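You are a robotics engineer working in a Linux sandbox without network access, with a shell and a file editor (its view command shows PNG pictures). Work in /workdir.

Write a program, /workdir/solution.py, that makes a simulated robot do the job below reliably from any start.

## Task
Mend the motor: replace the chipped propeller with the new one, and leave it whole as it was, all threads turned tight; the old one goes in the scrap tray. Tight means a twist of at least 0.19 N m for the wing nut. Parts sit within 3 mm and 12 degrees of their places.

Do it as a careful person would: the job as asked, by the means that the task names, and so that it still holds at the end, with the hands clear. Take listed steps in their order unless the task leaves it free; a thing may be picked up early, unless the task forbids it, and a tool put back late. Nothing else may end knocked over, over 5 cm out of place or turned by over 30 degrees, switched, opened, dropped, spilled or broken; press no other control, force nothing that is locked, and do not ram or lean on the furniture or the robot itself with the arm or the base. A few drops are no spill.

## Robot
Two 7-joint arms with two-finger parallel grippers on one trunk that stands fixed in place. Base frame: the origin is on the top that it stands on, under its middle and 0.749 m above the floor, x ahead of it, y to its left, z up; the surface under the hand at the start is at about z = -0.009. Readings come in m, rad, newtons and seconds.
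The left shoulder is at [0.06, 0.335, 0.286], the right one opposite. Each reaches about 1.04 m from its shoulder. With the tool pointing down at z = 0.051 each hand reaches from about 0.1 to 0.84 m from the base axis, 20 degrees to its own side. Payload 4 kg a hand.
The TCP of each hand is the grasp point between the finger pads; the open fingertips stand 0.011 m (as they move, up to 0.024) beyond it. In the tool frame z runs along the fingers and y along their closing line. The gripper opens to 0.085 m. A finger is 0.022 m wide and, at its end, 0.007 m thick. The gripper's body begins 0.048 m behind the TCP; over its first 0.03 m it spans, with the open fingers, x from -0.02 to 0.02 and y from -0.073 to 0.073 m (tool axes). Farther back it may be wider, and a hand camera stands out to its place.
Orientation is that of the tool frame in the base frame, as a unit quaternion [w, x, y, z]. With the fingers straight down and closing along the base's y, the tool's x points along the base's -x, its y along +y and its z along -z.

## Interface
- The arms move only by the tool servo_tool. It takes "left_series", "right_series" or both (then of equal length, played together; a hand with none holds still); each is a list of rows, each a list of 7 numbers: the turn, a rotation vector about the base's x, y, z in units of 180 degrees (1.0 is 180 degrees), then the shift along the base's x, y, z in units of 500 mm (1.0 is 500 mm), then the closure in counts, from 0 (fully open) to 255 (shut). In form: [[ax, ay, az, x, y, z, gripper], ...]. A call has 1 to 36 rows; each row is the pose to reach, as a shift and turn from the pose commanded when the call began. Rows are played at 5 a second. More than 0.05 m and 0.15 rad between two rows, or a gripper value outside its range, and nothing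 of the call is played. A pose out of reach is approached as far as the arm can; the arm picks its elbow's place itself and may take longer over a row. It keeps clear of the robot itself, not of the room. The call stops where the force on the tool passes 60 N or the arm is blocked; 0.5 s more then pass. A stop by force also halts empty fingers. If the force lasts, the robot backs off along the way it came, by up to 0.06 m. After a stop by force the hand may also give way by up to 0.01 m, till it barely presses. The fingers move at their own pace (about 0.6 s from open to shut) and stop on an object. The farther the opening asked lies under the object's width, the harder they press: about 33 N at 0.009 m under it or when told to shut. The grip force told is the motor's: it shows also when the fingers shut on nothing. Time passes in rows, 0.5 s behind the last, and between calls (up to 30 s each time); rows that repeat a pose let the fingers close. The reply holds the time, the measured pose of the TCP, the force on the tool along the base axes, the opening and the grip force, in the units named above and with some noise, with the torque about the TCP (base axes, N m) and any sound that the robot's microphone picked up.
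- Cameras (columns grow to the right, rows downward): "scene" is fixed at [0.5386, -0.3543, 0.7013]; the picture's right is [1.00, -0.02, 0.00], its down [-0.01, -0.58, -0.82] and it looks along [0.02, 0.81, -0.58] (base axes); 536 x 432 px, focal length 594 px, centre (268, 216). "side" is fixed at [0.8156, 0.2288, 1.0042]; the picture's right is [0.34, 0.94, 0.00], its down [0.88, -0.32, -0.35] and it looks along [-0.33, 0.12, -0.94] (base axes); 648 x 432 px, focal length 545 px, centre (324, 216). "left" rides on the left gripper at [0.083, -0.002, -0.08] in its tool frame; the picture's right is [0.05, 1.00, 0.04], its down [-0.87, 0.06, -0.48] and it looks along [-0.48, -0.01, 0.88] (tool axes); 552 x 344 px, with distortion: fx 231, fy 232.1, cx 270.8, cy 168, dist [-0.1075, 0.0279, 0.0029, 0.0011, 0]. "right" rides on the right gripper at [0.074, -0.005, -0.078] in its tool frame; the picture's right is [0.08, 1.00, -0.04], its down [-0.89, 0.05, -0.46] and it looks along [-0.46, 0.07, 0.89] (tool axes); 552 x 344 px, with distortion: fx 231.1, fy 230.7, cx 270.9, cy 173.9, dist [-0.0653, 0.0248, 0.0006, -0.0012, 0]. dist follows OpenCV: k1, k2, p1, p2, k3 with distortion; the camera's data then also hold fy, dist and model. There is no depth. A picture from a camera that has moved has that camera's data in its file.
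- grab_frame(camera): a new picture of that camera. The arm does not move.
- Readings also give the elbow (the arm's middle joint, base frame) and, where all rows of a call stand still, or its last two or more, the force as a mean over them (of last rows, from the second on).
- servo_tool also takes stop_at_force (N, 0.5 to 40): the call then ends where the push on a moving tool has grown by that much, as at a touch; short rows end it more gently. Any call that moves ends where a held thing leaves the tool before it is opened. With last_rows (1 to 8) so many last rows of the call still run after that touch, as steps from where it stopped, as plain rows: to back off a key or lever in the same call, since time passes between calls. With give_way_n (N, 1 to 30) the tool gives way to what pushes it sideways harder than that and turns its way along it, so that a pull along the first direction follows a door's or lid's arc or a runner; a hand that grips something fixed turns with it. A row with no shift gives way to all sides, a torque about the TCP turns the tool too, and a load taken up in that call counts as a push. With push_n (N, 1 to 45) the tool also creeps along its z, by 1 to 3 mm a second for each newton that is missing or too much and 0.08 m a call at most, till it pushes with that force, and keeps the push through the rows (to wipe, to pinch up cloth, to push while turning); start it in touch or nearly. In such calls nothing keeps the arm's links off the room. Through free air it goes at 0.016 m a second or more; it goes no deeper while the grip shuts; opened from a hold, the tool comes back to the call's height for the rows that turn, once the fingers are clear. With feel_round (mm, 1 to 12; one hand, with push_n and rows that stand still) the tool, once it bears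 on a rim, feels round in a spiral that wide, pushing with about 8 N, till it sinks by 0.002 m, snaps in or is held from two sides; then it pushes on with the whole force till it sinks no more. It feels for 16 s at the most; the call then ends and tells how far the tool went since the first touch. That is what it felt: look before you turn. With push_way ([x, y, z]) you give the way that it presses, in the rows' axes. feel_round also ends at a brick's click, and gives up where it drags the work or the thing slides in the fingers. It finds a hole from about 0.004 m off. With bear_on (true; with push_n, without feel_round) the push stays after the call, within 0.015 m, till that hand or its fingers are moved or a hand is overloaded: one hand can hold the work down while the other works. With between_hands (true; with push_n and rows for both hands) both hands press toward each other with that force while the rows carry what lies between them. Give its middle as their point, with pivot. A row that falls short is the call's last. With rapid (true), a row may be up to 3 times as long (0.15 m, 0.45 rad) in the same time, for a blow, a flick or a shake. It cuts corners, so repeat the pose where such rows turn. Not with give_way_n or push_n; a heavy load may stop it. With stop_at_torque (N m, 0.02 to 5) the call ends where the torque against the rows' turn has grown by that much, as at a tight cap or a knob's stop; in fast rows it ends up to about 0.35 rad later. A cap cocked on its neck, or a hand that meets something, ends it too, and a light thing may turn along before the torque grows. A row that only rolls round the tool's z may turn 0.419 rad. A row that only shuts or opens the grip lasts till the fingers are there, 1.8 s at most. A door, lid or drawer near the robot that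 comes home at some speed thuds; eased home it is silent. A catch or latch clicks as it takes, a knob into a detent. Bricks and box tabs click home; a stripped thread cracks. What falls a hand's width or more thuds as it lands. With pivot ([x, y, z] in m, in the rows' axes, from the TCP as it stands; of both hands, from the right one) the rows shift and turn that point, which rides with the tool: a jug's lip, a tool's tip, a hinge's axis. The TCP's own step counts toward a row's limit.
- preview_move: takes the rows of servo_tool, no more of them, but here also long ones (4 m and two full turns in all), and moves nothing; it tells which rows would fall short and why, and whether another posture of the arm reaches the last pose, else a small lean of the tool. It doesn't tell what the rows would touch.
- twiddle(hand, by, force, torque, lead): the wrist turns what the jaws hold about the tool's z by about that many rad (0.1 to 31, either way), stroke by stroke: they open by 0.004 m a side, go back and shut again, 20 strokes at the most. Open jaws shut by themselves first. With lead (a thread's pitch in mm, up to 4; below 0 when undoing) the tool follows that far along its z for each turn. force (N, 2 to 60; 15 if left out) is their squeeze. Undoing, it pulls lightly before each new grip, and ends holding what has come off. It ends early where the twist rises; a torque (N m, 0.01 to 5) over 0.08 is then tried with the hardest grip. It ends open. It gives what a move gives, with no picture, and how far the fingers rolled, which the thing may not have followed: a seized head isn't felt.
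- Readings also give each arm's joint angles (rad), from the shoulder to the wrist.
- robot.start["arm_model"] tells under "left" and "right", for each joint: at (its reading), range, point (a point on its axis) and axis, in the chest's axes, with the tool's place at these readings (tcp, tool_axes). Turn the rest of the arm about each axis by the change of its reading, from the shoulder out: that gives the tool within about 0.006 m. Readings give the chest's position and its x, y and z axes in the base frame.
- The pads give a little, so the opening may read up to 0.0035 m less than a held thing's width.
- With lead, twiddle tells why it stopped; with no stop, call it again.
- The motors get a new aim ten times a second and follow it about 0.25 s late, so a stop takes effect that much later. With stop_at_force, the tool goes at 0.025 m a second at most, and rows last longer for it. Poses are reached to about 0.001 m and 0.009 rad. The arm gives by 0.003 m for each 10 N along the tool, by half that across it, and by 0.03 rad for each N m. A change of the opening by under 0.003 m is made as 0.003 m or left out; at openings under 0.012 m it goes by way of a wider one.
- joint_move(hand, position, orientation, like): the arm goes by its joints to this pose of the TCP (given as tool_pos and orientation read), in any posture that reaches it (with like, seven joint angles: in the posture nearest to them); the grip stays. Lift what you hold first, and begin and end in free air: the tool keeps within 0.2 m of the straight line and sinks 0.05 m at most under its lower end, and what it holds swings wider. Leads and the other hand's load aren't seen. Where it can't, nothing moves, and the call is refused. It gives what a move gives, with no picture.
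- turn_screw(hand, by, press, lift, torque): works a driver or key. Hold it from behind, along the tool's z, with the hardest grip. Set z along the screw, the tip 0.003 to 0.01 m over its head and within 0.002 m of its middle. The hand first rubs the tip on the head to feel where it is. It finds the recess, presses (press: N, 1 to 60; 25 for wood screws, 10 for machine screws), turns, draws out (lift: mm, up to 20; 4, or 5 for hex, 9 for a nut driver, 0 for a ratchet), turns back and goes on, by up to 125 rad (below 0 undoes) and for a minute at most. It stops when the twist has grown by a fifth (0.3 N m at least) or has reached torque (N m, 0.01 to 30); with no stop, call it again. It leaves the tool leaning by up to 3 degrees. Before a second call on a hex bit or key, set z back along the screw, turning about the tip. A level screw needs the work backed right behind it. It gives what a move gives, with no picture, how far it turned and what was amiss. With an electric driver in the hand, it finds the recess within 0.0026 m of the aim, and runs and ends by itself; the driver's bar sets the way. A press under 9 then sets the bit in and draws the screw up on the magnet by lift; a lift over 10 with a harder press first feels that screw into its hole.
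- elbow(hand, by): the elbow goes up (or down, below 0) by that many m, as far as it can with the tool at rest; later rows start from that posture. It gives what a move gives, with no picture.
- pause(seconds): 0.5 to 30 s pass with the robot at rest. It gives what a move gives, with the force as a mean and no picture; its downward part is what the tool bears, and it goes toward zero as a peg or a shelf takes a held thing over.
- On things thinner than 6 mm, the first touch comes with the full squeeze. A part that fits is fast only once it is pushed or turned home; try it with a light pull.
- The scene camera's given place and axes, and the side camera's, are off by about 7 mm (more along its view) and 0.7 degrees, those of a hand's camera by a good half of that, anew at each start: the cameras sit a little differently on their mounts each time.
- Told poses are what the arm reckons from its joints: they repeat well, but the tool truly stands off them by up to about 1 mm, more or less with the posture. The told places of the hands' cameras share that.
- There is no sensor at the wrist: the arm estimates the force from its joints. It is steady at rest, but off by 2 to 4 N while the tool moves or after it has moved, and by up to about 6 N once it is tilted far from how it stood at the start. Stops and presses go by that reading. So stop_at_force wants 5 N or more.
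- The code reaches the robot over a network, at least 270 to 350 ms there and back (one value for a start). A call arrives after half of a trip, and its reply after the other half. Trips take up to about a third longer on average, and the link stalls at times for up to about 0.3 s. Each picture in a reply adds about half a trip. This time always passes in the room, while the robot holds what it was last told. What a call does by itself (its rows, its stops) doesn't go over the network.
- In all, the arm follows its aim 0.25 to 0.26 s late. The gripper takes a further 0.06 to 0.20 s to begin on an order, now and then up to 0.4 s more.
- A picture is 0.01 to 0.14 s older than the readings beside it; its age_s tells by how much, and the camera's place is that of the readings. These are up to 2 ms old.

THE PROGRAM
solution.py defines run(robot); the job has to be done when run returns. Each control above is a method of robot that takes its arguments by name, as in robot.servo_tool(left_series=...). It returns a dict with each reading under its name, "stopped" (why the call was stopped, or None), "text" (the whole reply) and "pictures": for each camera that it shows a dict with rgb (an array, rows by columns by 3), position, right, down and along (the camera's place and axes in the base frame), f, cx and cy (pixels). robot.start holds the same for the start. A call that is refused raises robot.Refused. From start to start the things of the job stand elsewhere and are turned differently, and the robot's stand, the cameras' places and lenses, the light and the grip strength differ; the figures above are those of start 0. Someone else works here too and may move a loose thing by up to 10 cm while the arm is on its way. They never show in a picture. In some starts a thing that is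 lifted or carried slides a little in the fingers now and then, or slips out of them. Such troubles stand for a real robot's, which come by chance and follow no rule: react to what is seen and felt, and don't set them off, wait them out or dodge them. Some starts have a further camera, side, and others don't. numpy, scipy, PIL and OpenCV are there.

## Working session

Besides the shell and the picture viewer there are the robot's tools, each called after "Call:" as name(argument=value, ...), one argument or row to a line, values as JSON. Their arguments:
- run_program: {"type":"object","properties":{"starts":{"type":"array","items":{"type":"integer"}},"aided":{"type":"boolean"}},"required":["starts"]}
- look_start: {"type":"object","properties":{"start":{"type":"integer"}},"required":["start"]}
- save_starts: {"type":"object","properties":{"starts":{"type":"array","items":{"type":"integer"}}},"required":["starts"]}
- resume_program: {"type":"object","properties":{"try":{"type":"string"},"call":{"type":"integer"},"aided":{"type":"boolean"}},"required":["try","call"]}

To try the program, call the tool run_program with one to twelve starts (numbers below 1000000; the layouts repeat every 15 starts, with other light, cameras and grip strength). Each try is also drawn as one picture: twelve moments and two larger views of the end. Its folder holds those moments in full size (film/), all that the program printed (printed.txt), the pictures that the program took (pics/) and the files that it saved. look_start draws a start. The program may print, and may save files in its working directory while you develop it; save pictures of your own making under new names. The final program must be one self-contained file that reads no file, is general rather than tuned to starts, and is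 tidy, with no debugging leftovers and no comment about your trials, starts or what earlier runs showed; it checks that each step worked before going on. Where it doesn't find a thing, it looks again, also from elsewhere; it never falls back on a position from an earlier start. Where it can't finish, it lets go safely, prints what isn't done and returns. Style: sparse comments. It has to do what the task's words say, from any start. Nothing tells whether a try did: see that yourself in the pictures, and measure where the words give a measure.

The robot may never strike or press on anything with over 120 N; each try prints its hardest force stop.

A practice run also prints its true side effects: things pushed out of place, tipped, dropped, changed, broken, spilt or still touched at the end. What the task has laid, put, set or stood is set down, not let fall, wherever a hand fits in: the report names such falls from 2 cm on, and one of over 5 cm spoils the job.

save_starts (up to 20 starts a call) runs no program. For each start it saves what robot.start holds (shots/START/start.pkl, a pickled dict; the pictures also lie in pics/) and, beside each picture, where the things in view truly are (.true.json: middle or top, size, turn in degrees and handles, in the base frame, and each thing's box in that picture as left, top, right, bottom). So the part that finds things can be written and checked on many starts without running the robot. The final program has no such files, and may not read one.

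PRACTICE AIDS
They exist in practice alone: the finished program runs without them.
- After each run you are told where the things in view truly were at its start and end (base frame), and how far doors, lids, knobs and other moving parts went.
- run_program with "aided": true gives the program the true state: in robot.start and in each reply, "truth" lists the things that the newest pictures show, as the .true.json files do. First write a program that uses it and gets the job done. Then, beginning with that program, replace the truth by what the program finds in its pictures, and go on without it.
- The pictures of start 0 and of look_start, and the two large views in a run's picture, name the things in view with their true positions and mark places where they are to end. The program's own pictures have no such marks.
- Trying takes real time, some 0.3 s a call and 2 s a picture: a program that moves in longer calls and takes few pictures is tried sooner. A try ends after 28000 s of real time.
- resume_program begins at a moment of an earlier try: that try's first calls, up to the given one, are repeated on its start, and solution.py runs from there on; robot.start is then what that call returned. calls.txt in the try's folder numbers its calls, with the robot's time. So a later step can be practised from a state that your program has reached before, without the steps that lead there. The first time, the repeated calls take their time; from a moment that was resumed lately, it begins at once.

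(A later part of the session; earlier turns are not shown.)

View /workdir/v/m_scene0.png

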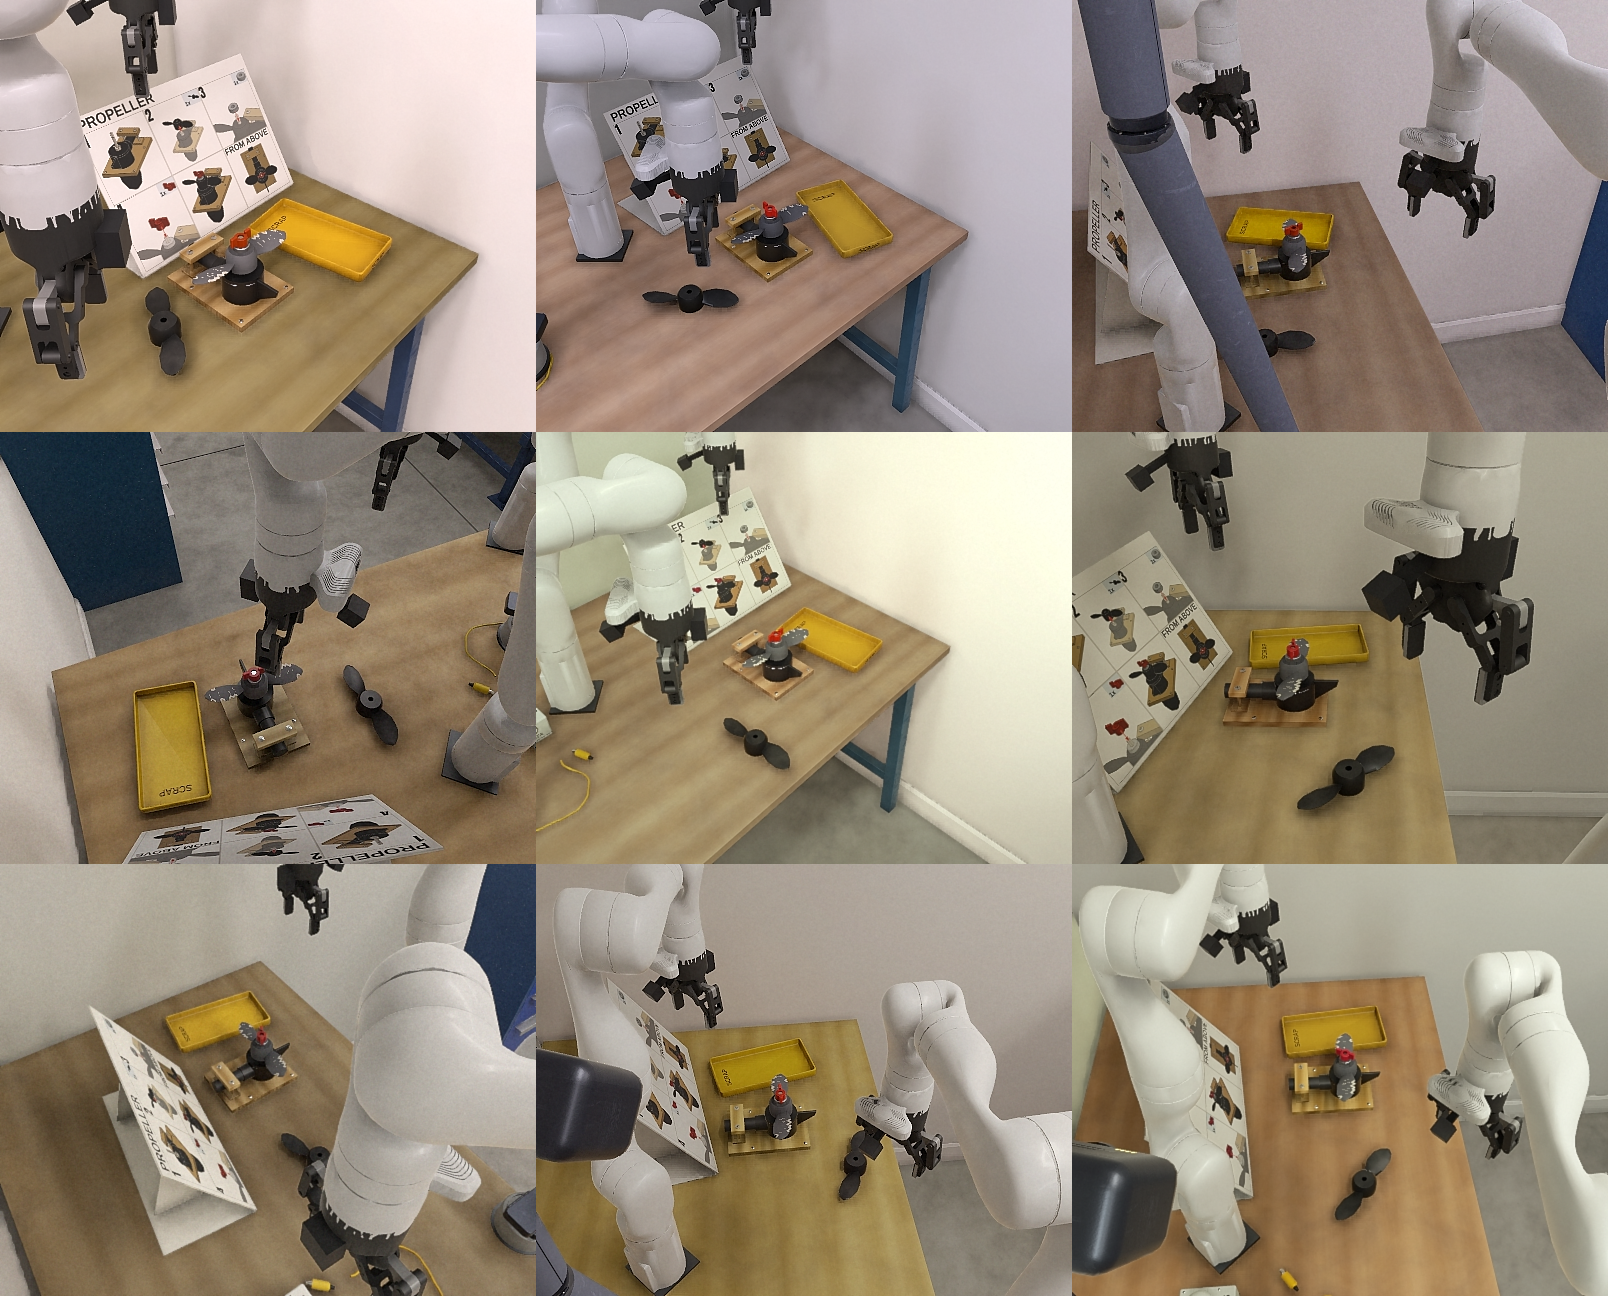

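View /workdir/v/m_side0.png

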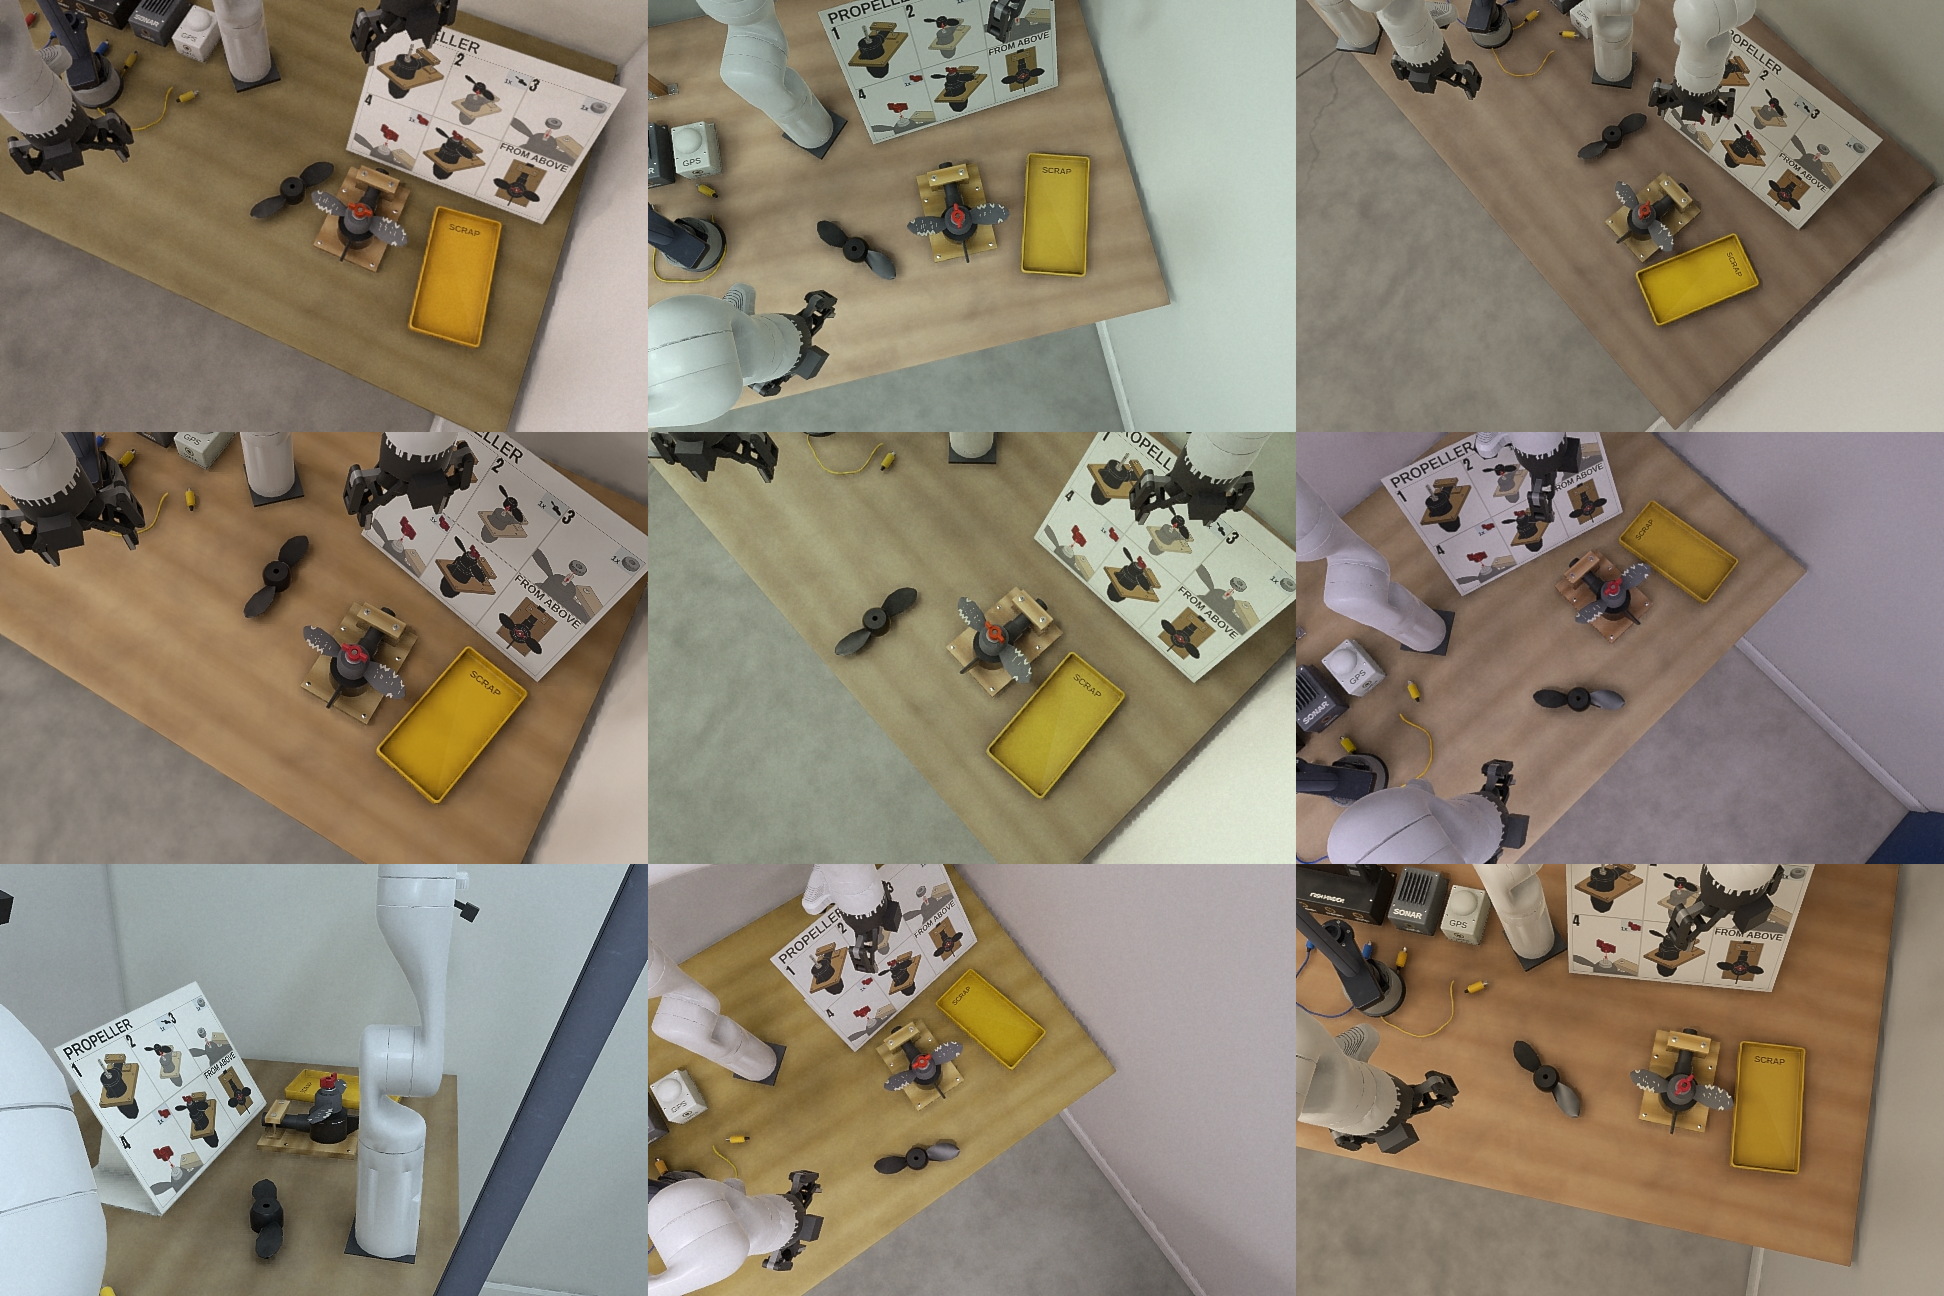

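View /workdir/v/m_scene1.png

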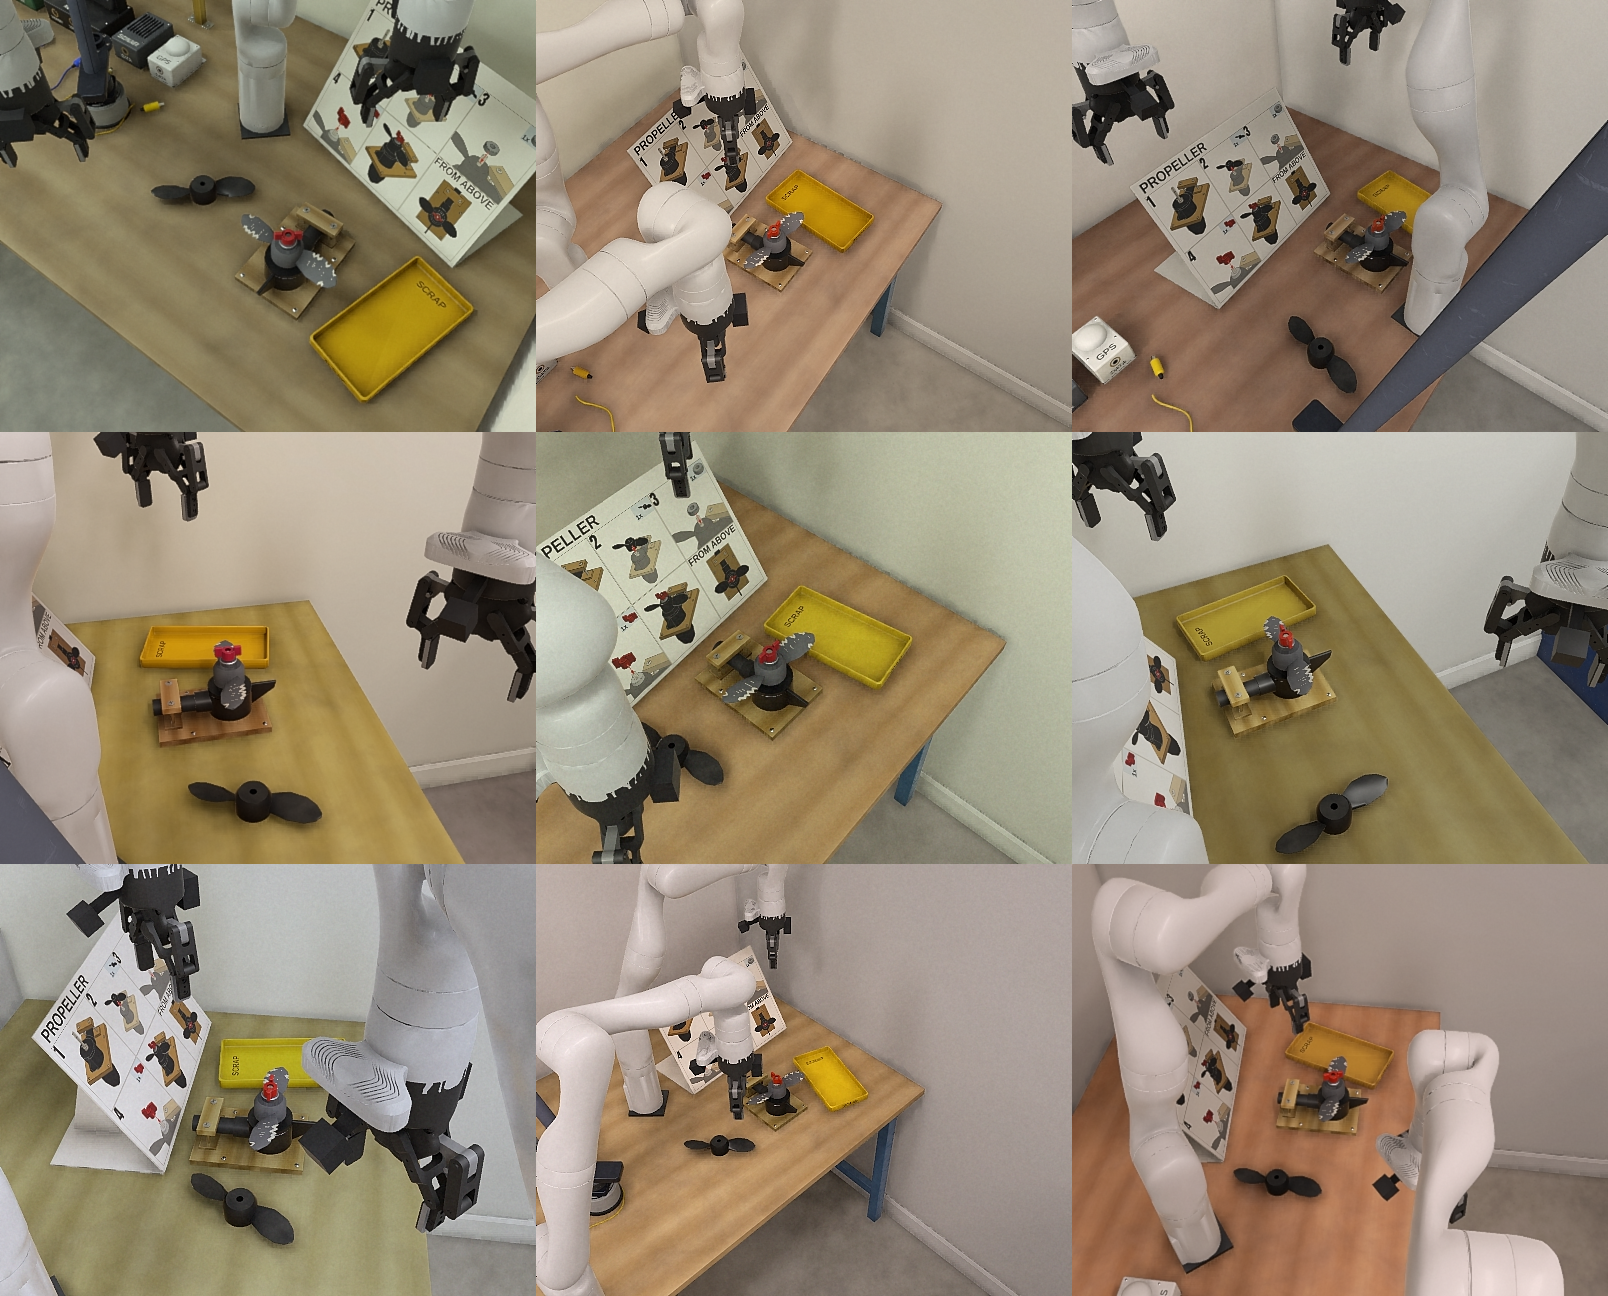

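View /workdir/v/m_left0.png

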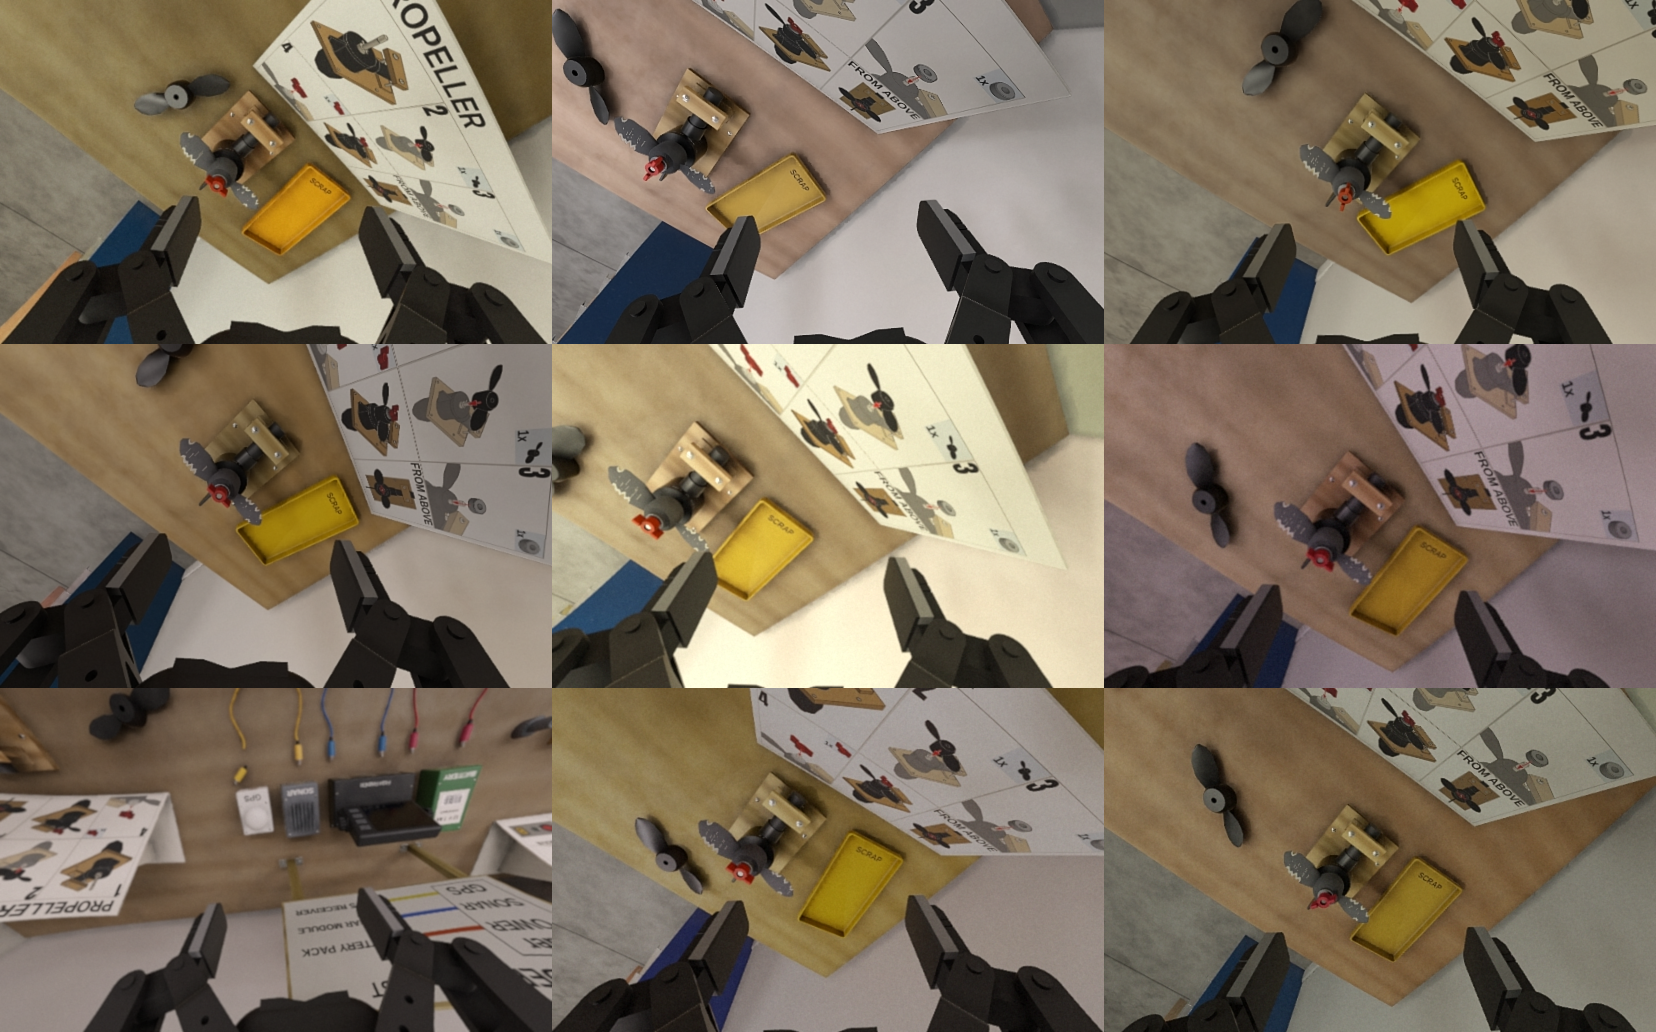

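```bash
cd /workdir; python3 -c "
from PIL import Image
ims=[Image.open(f'shots/{s}/pics/000_{c}.png') for s,c in [(6,'right'),(11,'right'),(11,'left'),(11,'side')]]
M=Image.new('RGB',(648*2,344+432))
M.paste(ims[0],(0,0));M.paste(ims[1],(648,0));M.paste(ims[2],(0,344));M.paste(ims[3],(648,344))
M.save('v/a.png')
im=Image.open('shots/6/pics/000_side.png').crop((40,105,380,400)).resize((1360,1180),Image.LANCZOS); im.save('v/b.png')
"
```

```text
(no output)
```

View /workdir/v/a.png

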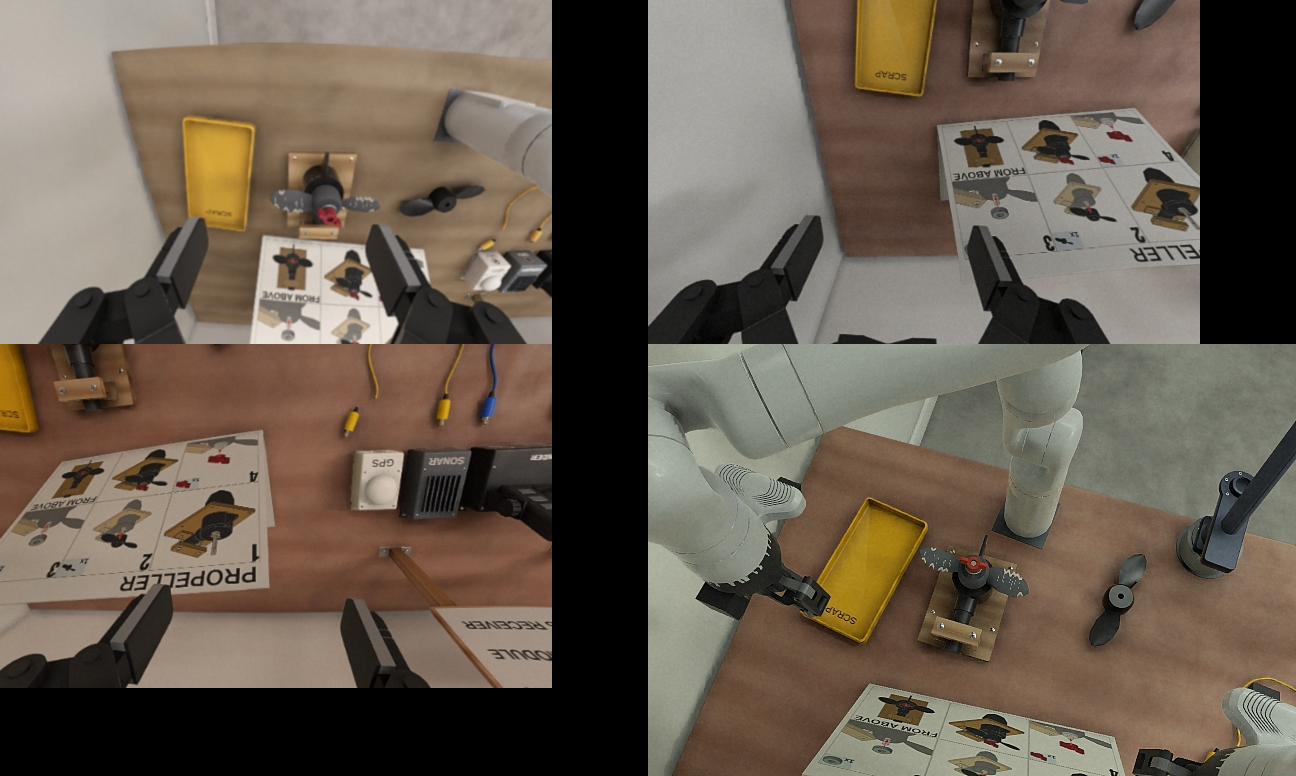

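View /workdir/v/b.png

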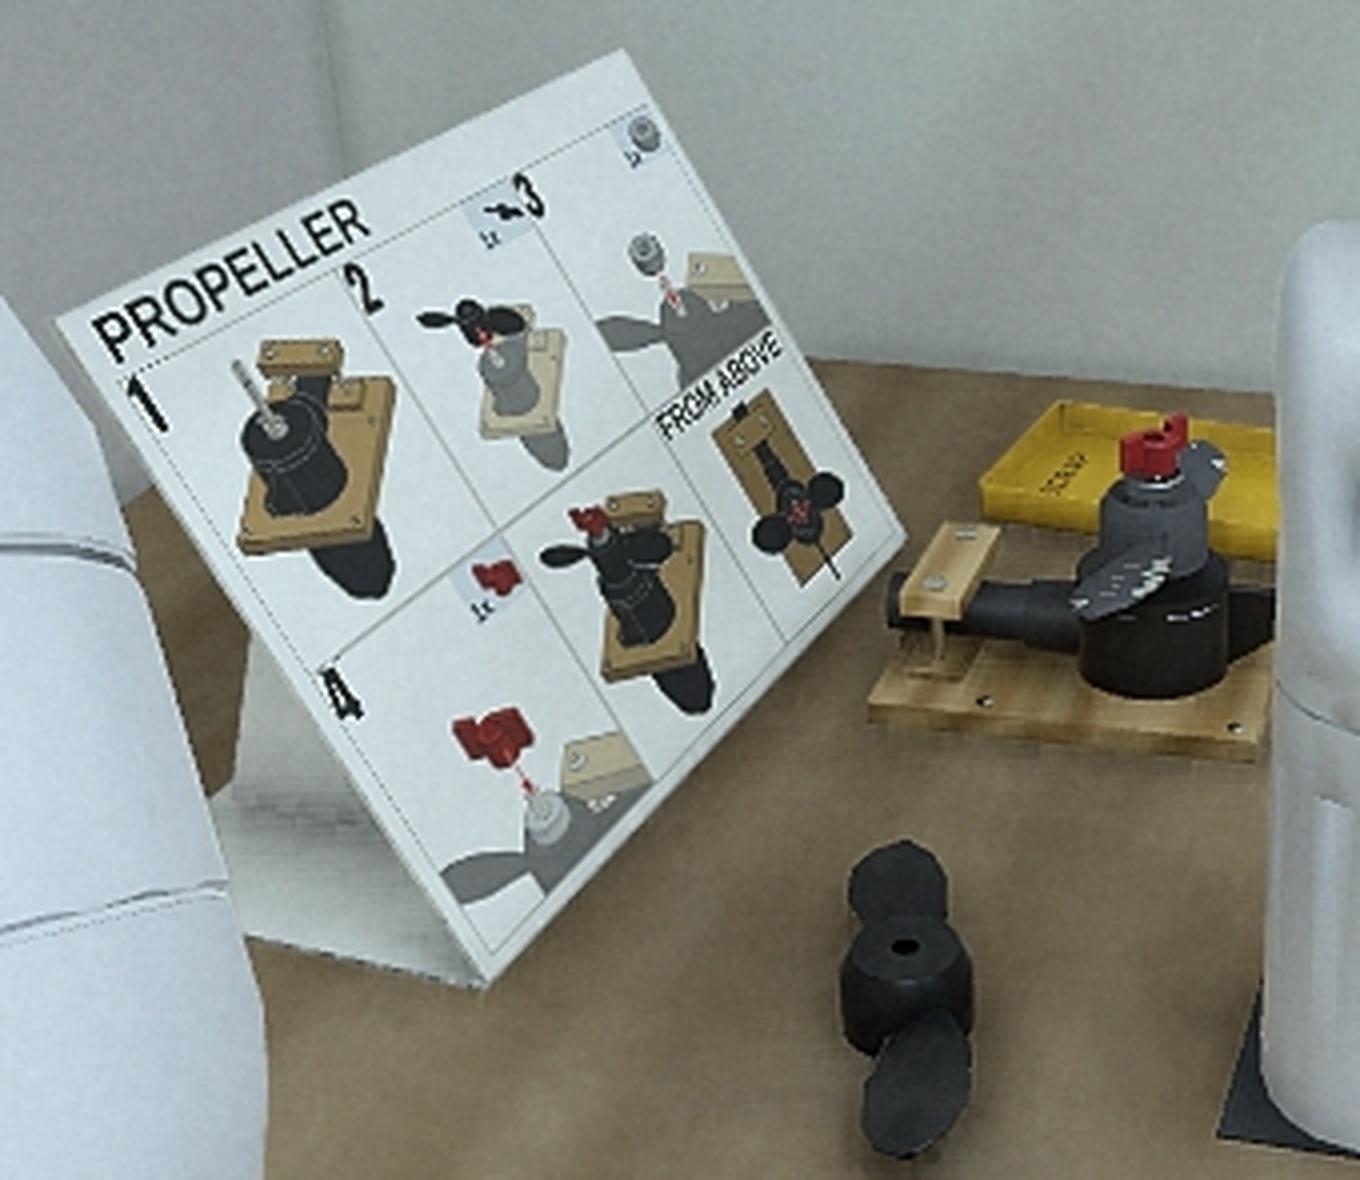

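```bash
cd /workdir; mkdir -p dev; cat > dev/lib0.py <<'E'
import numpy as np, pickle, time
from scipy.spatial.transform import Rotation as Rot
DOWN = np.diag([-1.0, 1.0, -1.0])
def rz(a): return Rot.from_rotvec([0, 0, a]).as_matrix()
def wrap(a, p=2*np.pi): return (a + p/2) % p - p/2
class Arm:
    def __init__(s, robot, side):
        s.r, s.side, s.last = robot, side, robot.start
        s.grip = int(np.clip(255*(1-robot.start[side+'_opening']/0.085),0,255))
        if robot.start[side+'_grip_force']>5: s.grip=255
        s.shots=[]
    def get(s, k): return np.array(s.last[s.side + '_' + k], float)
    @property
    def p(s): return s.get('tool_pos')
    @property
    def R(s):
        q = s.get('orientation'); return Rot.from_quat([*q[1:], q[0]]).as_matrix()
    @property
    def yaw(s):
        M = s.R @ DOWN; return np.arctan2(M[1,0], M[0,0])
    def show(s, tag):
        print(tag, 't=%.1f'%s.last['time'], 'p', s.p, 'yaw %.1f'%np.degrees(s.yaw), 'z',s.R[:2,2].round(4), 'F', s.get('force'), 'M', s.get('moment'), 'open', s.get('opening'), 'gf', s.get('grip_force'), 'j7', s.get('joint angles')[6], 'stop', s.last['stopped'], list(s.last.get('pictures',{})))
        extra=[l for l in s.last['text'].split('\n') if not l.startswith(('left_','right_','chest','time'))]
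        if extra: print('     ',extra)
    def rows(s, rows, **k):
        s.last = s.r.servo_tool(**{s.side + '_series': [[float(x) for x in r] for r in rows]}, **k); return s.last
    def move(s, p=None, yaw=None, grip=None, step=0.04, hold=0, **k):
        p0 = s.p; p = p0 if p is None else np.array(p, float)
        if grip is not None: s.grip = grip
        dy = 0.0
        if yaw is not None:
            sh = np.array([0.06, 0.33 if s.side == 'left' else -0.33])
            az = lambda q: np.arctan2(q[1]-sh[1], q[0]-sh[0])
            sg = -1 if s.side == 'left' else 1
            j = sg * s.get('joint angles')[6] - wrap(az(p) - az(p0))
            dy = wrap(j + wrap(yaw - s.yaw)) - j
        tilt = Rot.from_matrix(rz(s.yaw) @ DOWN @ s.R.T).as_rotvec() if yaw is not None else np.zeros(3)
        n = int(max(1, np.ceil(np.linalg.norm(p - p0) / step), np.ceil((abs(dy)+np.linalg.norm(tilt)) / 0.14)))
        done = 0
        while done < n:
            m = min(n - done, 32)
            rot = lambda f: Rot.from_rotvec([0,0,dy*f]) * Rot.from_rotvec(tilt*f)
            rows = [[*((rot((done+i)/n) * rot(done/n).inv()).as_rotvec()/np.pi), *((p-p0)*i/n/0.5), s.grip] for i in range(1, m+1)]
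            done += m
            if done == n: rows += [rows[-1]]*hold
            s.rows(rows, **k)
            if s.last['stopped']: break
        return s.last
    def jaws(s, w, n=1):
        s.grip = int(np.clip(round(255*(1-w/0.085)), 0, 255))
        return s.rows([[0]*6+[s.grip]]*n)
    def look(s, cam=None):
        s.last = s.r.grab_frame(camera=cam or s.side)
        s.shots.append({k:v for k,v in s.last.items()})
        return s.last['pictures'][cam or s.side]
    def truth(s, name):
        for t in s.last.get('truth',[]):
            if t['name']==name: return t
    def save(s): pickle.dump(s.shots, open('shots.pkl','wb'))
E
cat > dev/e1.py <<'E'
def run(robot):
    a = Arm(robot, 'left')
    print(robot.start['truth'])
    T = {t['name']: t for t in (robot.start['truth']['things'] if isinstance(robot.start['truth'],dict) else robot.start['truth'])}
    n = np.array(T['wing nut']['centre']); ny = np.radians(T['wing nut']['yaw'])
    for dyaw,h in [(-90,0.12),(-90,0.05),(-180,0.05),(-270,0.05),(-180,0.03)]:
        a.move(n+[0,0,h], ny+np.radians(dyaw)); a.show('over')
        a.move(n+[0,0,h], ny+np.radians(dyaw)); a.show('over2')
        a.look(); a.show('look')
    a.jaws(0.04); a.show('jaws')
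    a.move(n+[0,0,0.015], ny+np.pi, step=0.01); a.show('down')
    a.look(); a.look('scene')
    a.save()
E
cat dev/lib0.py dev/e1.py > solution.py
```

```text
(no output)
```

Call:
run_program(
  starts=[0],
  aided=true,
)

```text
start 0: the program crashed; ended at 5 s after 3 calls; force stops 0; side effects: none; picture: runs/002_start0/film.png
truly, at the start (base frame, m): new propeller middle [0.381, 0.322, 0.008], turned -70.0 degrees; zinc anode washer middle [0.505, 0.412, 0.099], turned 46.0 degrees; wing nut middle [0.505, 0.412, 0.114], turned 46.0 degrees; chipped propeller middle [0.505, 0.412, 0.078], turned 46.0 degrees; scrap tray top [0.649, 0.559, -0.006], turned 54.0 degrees; leaflet middle [0.399, 0.677, 0.123], turned 47.0 degrees; yellow plug middle [0.092, 0.183, -0.002], turned 9.0 degrees
truly, at the end (base frame, m): new propeller middle [0.381, 0.322, 0.008], turned -70.0 degrees; zinc anode washer middle [0.505, 0.412, 0.099], turned 46.0 degrees; wing nut middle [0.505, 0.412, 0.114], turned 46.0 degrees; chipped propeller middle [0.505, 0.412, 0.078], turned 46.0 degrees; scrap tray top [0.649, 0.559, -0.006], turned 54.0 degrees; scrap tray middle [0.649, 0.559, 0.002], turned 54.0 degrees; leaflet middle [0.399, 0.677, 0.123], turned 47.0 degrees; yellow plug middle [0.092, 0.183, -0.002], turned 9.0 degrees
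[{'name': 'new propeller', 'centre': [0.381, 0.322, 0.008], 'size': [0.196, 0.052, 0.034], 'yaw': -70.0, 'tilt': 0, 'foot_top_z': [-0.009, 0.025]}, {'name': 'zinc anode washer', 'centre': [0.505, 0.412, 0.099], 'size': [0.028, 0.028, 0.009], 'yaw': 46.0, 'tilt': 0, 'foot_top_z': [0.095, 0.104]}, {'name': 'wing nut', 'centre': [0.505, 0.412, 0.114], 'size': [0.044, 0.022, 0.021], 'yaw': 46.0, 'tilt': 0, 'foot_top_z': [0.104, 0.125]}, {'name': 'chipped propeller', 'centre': [0.505, 0.412, 0.078], 'size': [0.196, 0.052, 0.034], 'yaw': 46.0, 'tilt': 0, 'foot_top_z': [0.061, 0.095]}, {'name': 'scrap tray', 'top': [0.649, 0.559, -0.006], 'size': [0.12, 0.24], 'yaw': 54.0}, {'name': 'leaflet', 'centre': [0.399, 0.677, 0.123], 'size': [0.42, 0.193, 0.265], 'yaw': 47.0, 'tilt': 0, 'foot_top_z': [-0.009, 0.256]}, {'name': 'yellow plug', 'centre': [0.092, 0.183, -0.002], 'size': [0.016, 0.016, 0.042], 'yaw': 9.0, 'tilt': 90, 'foot_top_z': [-0.012, 0.008]}]
over t=2.7 p [0.5042 0.413  0.2347] yaw -44.2 z [ 0.0011 -0.0026] F [ 0.4 -0.5  1.5] M [0.24 0.06 0.33] open 0.0852 gf 0.0 j7 -2.046 stop None []
      ["left joints allow a turn about the tool's z of: [6.283, -1.745]"]
over2 t=4.5 p [0.5056 0.4109 0.233 ] yaw -43.7 z [-0.0007 -0.0019] F [0.4 0.2 1.6] M [0.19 0.2  0.37] open 0.0852 gf 0.1 j7 -2.058 stop None []
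      ["left joints allow a turn about the tool's z of: [6.283, -1.745]"]
Traceback (most recent call last):
  File "solution.py", line 68, in run
    a.look(); a.show('look')
              ~~~~~~^^^^^^^^
  File "solution.py", line 22, in show
    print(tag, 't=%.1f'%s.last['time'], 'p', s.p, 'yaw %.1f'%np.degrees(s.yaw), 'z',s.R[:2,2].round(4), 'F', s.get('force'), 'M', s.get('moment'), 'open', s.get('opening'), 'gf', s.get('grip_force'), 'j7', s.get('joint angles')[6], 'stop', s.last['stopped'], list(s.last.get('pictures',{})))
                        ~~~~~~^^^^^^^^
KeyError: 'time'
```

```bash
cd /workdir; python3 - <<'E'
s=open('dev/lib0.py').read()
s=s.replace("""        s.last = s.r.grab_frame(camera=cam or s.side)
        s.shots.append({k:v for k,v in s.last.items()})
        return s.last['pictures'][cam or s.side]""","""        g = s.r.grab_frame(camera=cam or s.side)
        s.last = {**s.last, **g}
        s.shots.append(dict(s.last))
        return g['pictures'][cam or s.side]
    def pause(s, t=0.5):
        s.last = s.r.pause(seconds=t)""")
open('dev/lib0.py','w').write(s)
E
cat > dev/e1.py <<'E'
def run(robot):
    a = Arm(robot, 'left')
    T = {t['name']: t for t in robot.start['truth']}
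    n = np.array(T['wing nut']['centre']); ny = np.radians(T['wing nut']['yaw'])
    g=robot.grab_frame(camera='left'); print({k:v for k,v in g.items() if k not in('pictures','truth')})
    for dyaw,h in [(-90,0.12),(-90,0.05),(-180,0.05),(-270,0.05),(-180,0.035)]:
        a.move(n+[0,0,h], ny+np.radians(dyaw)); a.show('over')
        a.pause(); a.show('pause')
        a.pause(); a.show('pause')
        a.look()
    a.jaws(0.04); a.show('jaws')
    a.move(n+[0,0,0.015], ny+np.pi, step=0.01,hold=3); a.show('down')
    a.look(); a.look('scene')
    a.save()
E
cat dev/lib0.py dev/e1.py > solution.py
```

```text
(no output)
```

Call:
run_program(
  starts=[0],
  aided=true,
)

```text
start 0: the program ran to its end; ended at 35 s after 25 calls; force stops 0; side effects: none; picture: runs/003_start0/film.png
truly, at the start (base frame, m): new propeller middle [0.381, 0.322, 0.008], turned -70.0 degrees; zinc anode washer middle [0.505, 0.412, 0.099], turned 46.0 degrees; wing nut middle [0.505, 0.412, 0.114], turned 46.0 degrees; chipped propeller middle [0.505, 0.412, 0.078], turned 46.0 degrees; scrap tray top [0.649, 0.559, -0.006], turned 54.0 degrees; leaflet middle [0.399, 0.677, 0.123], turned 47.0 degrees; yellow plug middle [0.092, 0.183, -0.002], turned 9.0 degrees
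truly, at the end (base frame, m): new propeller middle [0.381, 0.322, 0.008], turned -70.0 degrees; zinc anode washer middle [0.505, 0.412, 0.099], turned 46.0 degrees; wing nut middle [0.505, 0.412, 0.114], turned 46.0 degrees; chipped propeller middle [0.505, 0.412, 0.078], turned 46.0 degrees; scrap tray top [0.649, 0.559, -0.006], turned 54.0 degrees; scrap tray middle [0.649, 0.559, 0.002], turned 54.0 degrees; leaflet middle [0.399, 0.677, 0.123], turned 47.0 degrees; yellow plug middle [0.092, 0.183, -0.002], turned 9.0 degrees
18 0.1644] yaw -44.0 z [-0.0026 -0.0011] F [-1.  -0.6  0.9] M [ 0.11 -0.11  0.07] open 0.0852 gf 0.0 j7 -2.018 stop None []
      ["left joints allow a turn about the tool's z of: [6.283, -1.745]"]
pause t=9.8 p [0.5049 0.412  0.1644] yaw -44.0 z [-0.0026 -0.0011] F [-0.9 -0.5  1. ] M [ 0.11 -0.09  0.07] open 0.0852 gf 0.1 j7 -2.018 stop None []
pause t=11.2 p [0.5049 0.412  0.1644] yaw -44.0 z [-0.0026 -0.0011] F [-1.  -0.5  1. ] M [ 0.11 -0.1   0.07] open 0.0852 gf 0.1 j7 -2.018 stop None []
over t=14.9 p [0.506  0.4119 0.1635] yaw -134.1 z [0. 0.] F [-1.6 -0.5  0.7] M [ 0.31 -0.39  0.12] open 0.0852 gf 0.1 j7 -0.667 stop None []
      ["left joints allow a turn about the tool's z of: [4.712, -3.316]"]
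pause t=16.2 p [0.5061 0.4118 0.1639] yaw -133.9 z [ 0.0008 -0.0018] F [-1.5 -0.5  0.7] M [ 0.3  -0.39  0.13] open 0.0852 gf 0.1 j7 -0.668 stop None []
pause t=17.7 p [0.5061 0.4118 0.1639] yaw -133.9 z [ 0.0008 -0.0018] F [-1.6 -0.5  0.8] M [ 0.31 -0.4   0.13] open 0.0852 gf 0.0 j7 -0.668 stop None []
over t=21.4 p [0.5043 0.4121 0.1641] yaw 136.1 z [0.0007 0.0019] F [-1.5  0.5  0.1] M [ 0.02 -0.21  0.18] open 0.0852 gf 0.1 j7 0.686 stop None []
      ["left joints allow a turn about the tool's z of: [3.142, -4.887]"]
pause t=22.8 p [0.5044 0.4119 0.1643] yaw 136.3 z [0.0033 0.003 ] F [-1.5  0.3  0. ] M [ 0.04 -0.22  0.17] open 0.0852 gf 0.0 j7 0.684 stop None []
pause t=24.1 p [0.5044 0.4119 0.1642] yaw 136.3 z [0.0007 0.0019] F [-1.4  0.4  0. ] M [ 0.03 -0.2   0.17] open 0.0852 gf 0.0 j7 0.684 stop None []
over t=27.9 p [0.505  0.4122 0.1486] yaw -134.1 z [ 0.005  -0.0066] F [ 0.5 -1.6  0.2] M [0.19 0.24 0.22] open 0.0852 gf 0.1 j7 -0.644 stop None []
      ["left joints allow a turn about the tool's z of: [4.712, -3.316]"]
pause t=29.2 p [0.5052 0.4121 0.1489] yaw -134.4 z [ 0.0049 -0.0066] F [ 0.6 -1.6  0. ] M [0.2  0.25 0.22] open 0.0852 gf 0.0 j7 -0.642 stop None []
pause t=30.6 p [0.5052 0.4121 0.1489] yaw -134.4 z [ 0.0049 -0.0066] F [ 0.5 -1.6  0.1] M [0.2  0.25 0.22] open 0.0852 gf 0.0 j7 -0.642 stop None []
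jaws t=32.5 p [0.5052 0.4121 0.1489] yaw -134.4 z [ 0.0049 -0.0066] F [ 0.5 -1.7  0.1] M [0.21 0.25 0.22] open 0.04 gf 0.0 j7 -0.642 stop None []
      ["left joints allow a turn about the tool's z of: [4.712, -3.316]"]
down t=34.3 p [0.5045 0.4121 0.1292] yaw -133.8 z [-0.0034  0.0029] F [-0.1 -0.2  2.5] M [-0.02  0.13  0.19] open 0.0396 gf 0.2 j7 -0.663 stop None []
      ["left joints allow a turn about the tool's z of: [4.712, -3.316]"]
```

```bash
cd /workdir; ls runs/003_start0 runs/003_start0/pics; head -c 1200 runs/003_start0/printed.txt; cat runs/003_start0/calls.txt | head; cat > mont.py <<'E'
import sys
from PIL import Image
out=sys.argv[1]; cols=int(sys.argv[2]); sc=float(sys.argv[3]); fs=sys.argv[4:]
crop=None
if fs[0].startswith('crop='): crop=tuple(map(int,fs[0][5:].split(','))); fs=fs[1:]
ims=[Image.open(f).convert('RGB') for f in fs]
if crop: ims=[i.crop(crop) for i in ims]
ims=[i.resize((int(i.width*sc),int(i.height*sc)),Image.BICUBIC) for i in ims]
w=max(i.width for i in ims);h=max(i.height for i in ims)
M=Image.new('RGB',(cols*w,h*((len(ims)+cols-1)//cols)))
for i,im in enumerate(ims): M.paste(im,((i%cols)*w,(i//cols)*h))
M.save(out)
E
python3 mont.py v/a.png 2 1.3 $(ls runs/003_start0/pics/*left.png | tail -6)
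```

```text
runs/003_start0:
calls.txt
film
film.png
pics
printed.txt
shots.pkl
solution.py

runs/003_start0/pics:
000_left.json
000_left.png
000_right.json
000_right.png
000_scene.json
000_scene.png
000_side.json
000_side.png
001_left.json
001_left.png
006_left.json
006_left.png
011_left.json
011_left.png
016_left.json
016_left.png
021_left.json
021_left.png
026_left.json
026_left.png
030_left.json
030_left.png
031_scene.json
031_scene.png
{'stopped': None, 'text': 'taken', 'taken': ''}
over t=3.2 p [0.5047 0.4122 0.2341] yaw -44.0 z [-0.0026 -0.0011] F [-0.8 -0.8  2.2] M [0.28 0.02 0.28] open 0.0852 gf 0.0 j7 -2.053 stop None []
      ["left joints allow a turn about the tool's z of: [6.283, -1.745]"]
pause t=4.5 p [0.5047 0.4122 0.2341] yaw -44.0 z [-0.0026 -0.0011] F [-0.8 -0.9  2.2] M [0.28 0.02 0.27] open 0.0852 gf 0.1 j7 -2.053 stop None []
pause t=5.9 p [0.5047 0.4122 0.2341] yaw -44.0 z [-0.0026 -0.0011] F [-0.8 -0.9  2.2] M [0.29 0.03 0.28] open 0.0852 gf 0.1 j7 -2.053 stop None []
over t=8.5 p [0.5048 0.4118 0.1644] yaw -44.0 z [-0.0026 -0.0011] F [-1.  -0.6  0.9] M [ 0.11 -0.11  0.07] open 0.0852 gf 0.0 j7 -2.018 stop None []
      ["left joints allow a turn about the tool's z of: [6.283, -1.745]"]
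pause t=9.8 p [0.5049 0.412  0.1644] yaw -44.0 z [-0.0026 -0.0011] F [-0.9 -0.5  1. ] M [ 0.11 -0.09  0.07] open 0.0852 gf 0.1 j7 -2.018 stop None []
pause t=11.2 p [0.5049 0.412  0.1644] yaw -44.0 z [-0.0026 -0.0011] F [-1.  -0.5  1. ] M [ 0.11 -0.1   0.07] open 0.0852 gf 0.1 j7 -2.018 stop None []
over t=14.9 p [0.506  0.4119 0.1635] yaw -134.1 z [0. 0.] F [-1.6 -0.5  0.7] M [ 0.31 -0.39  0.12] open 0.0852 gf 1 0.2 s grab_frame
2 3.2 s servo_tool
3 4.5 s pause
4 5.9 s pause
5 6.2 s grab_frame
6 8.5 s servo_tool
7 9.8 s pause
8 11.2 s pause
9 11.5 s grab_frame
10 14.9 s servo_tool
```

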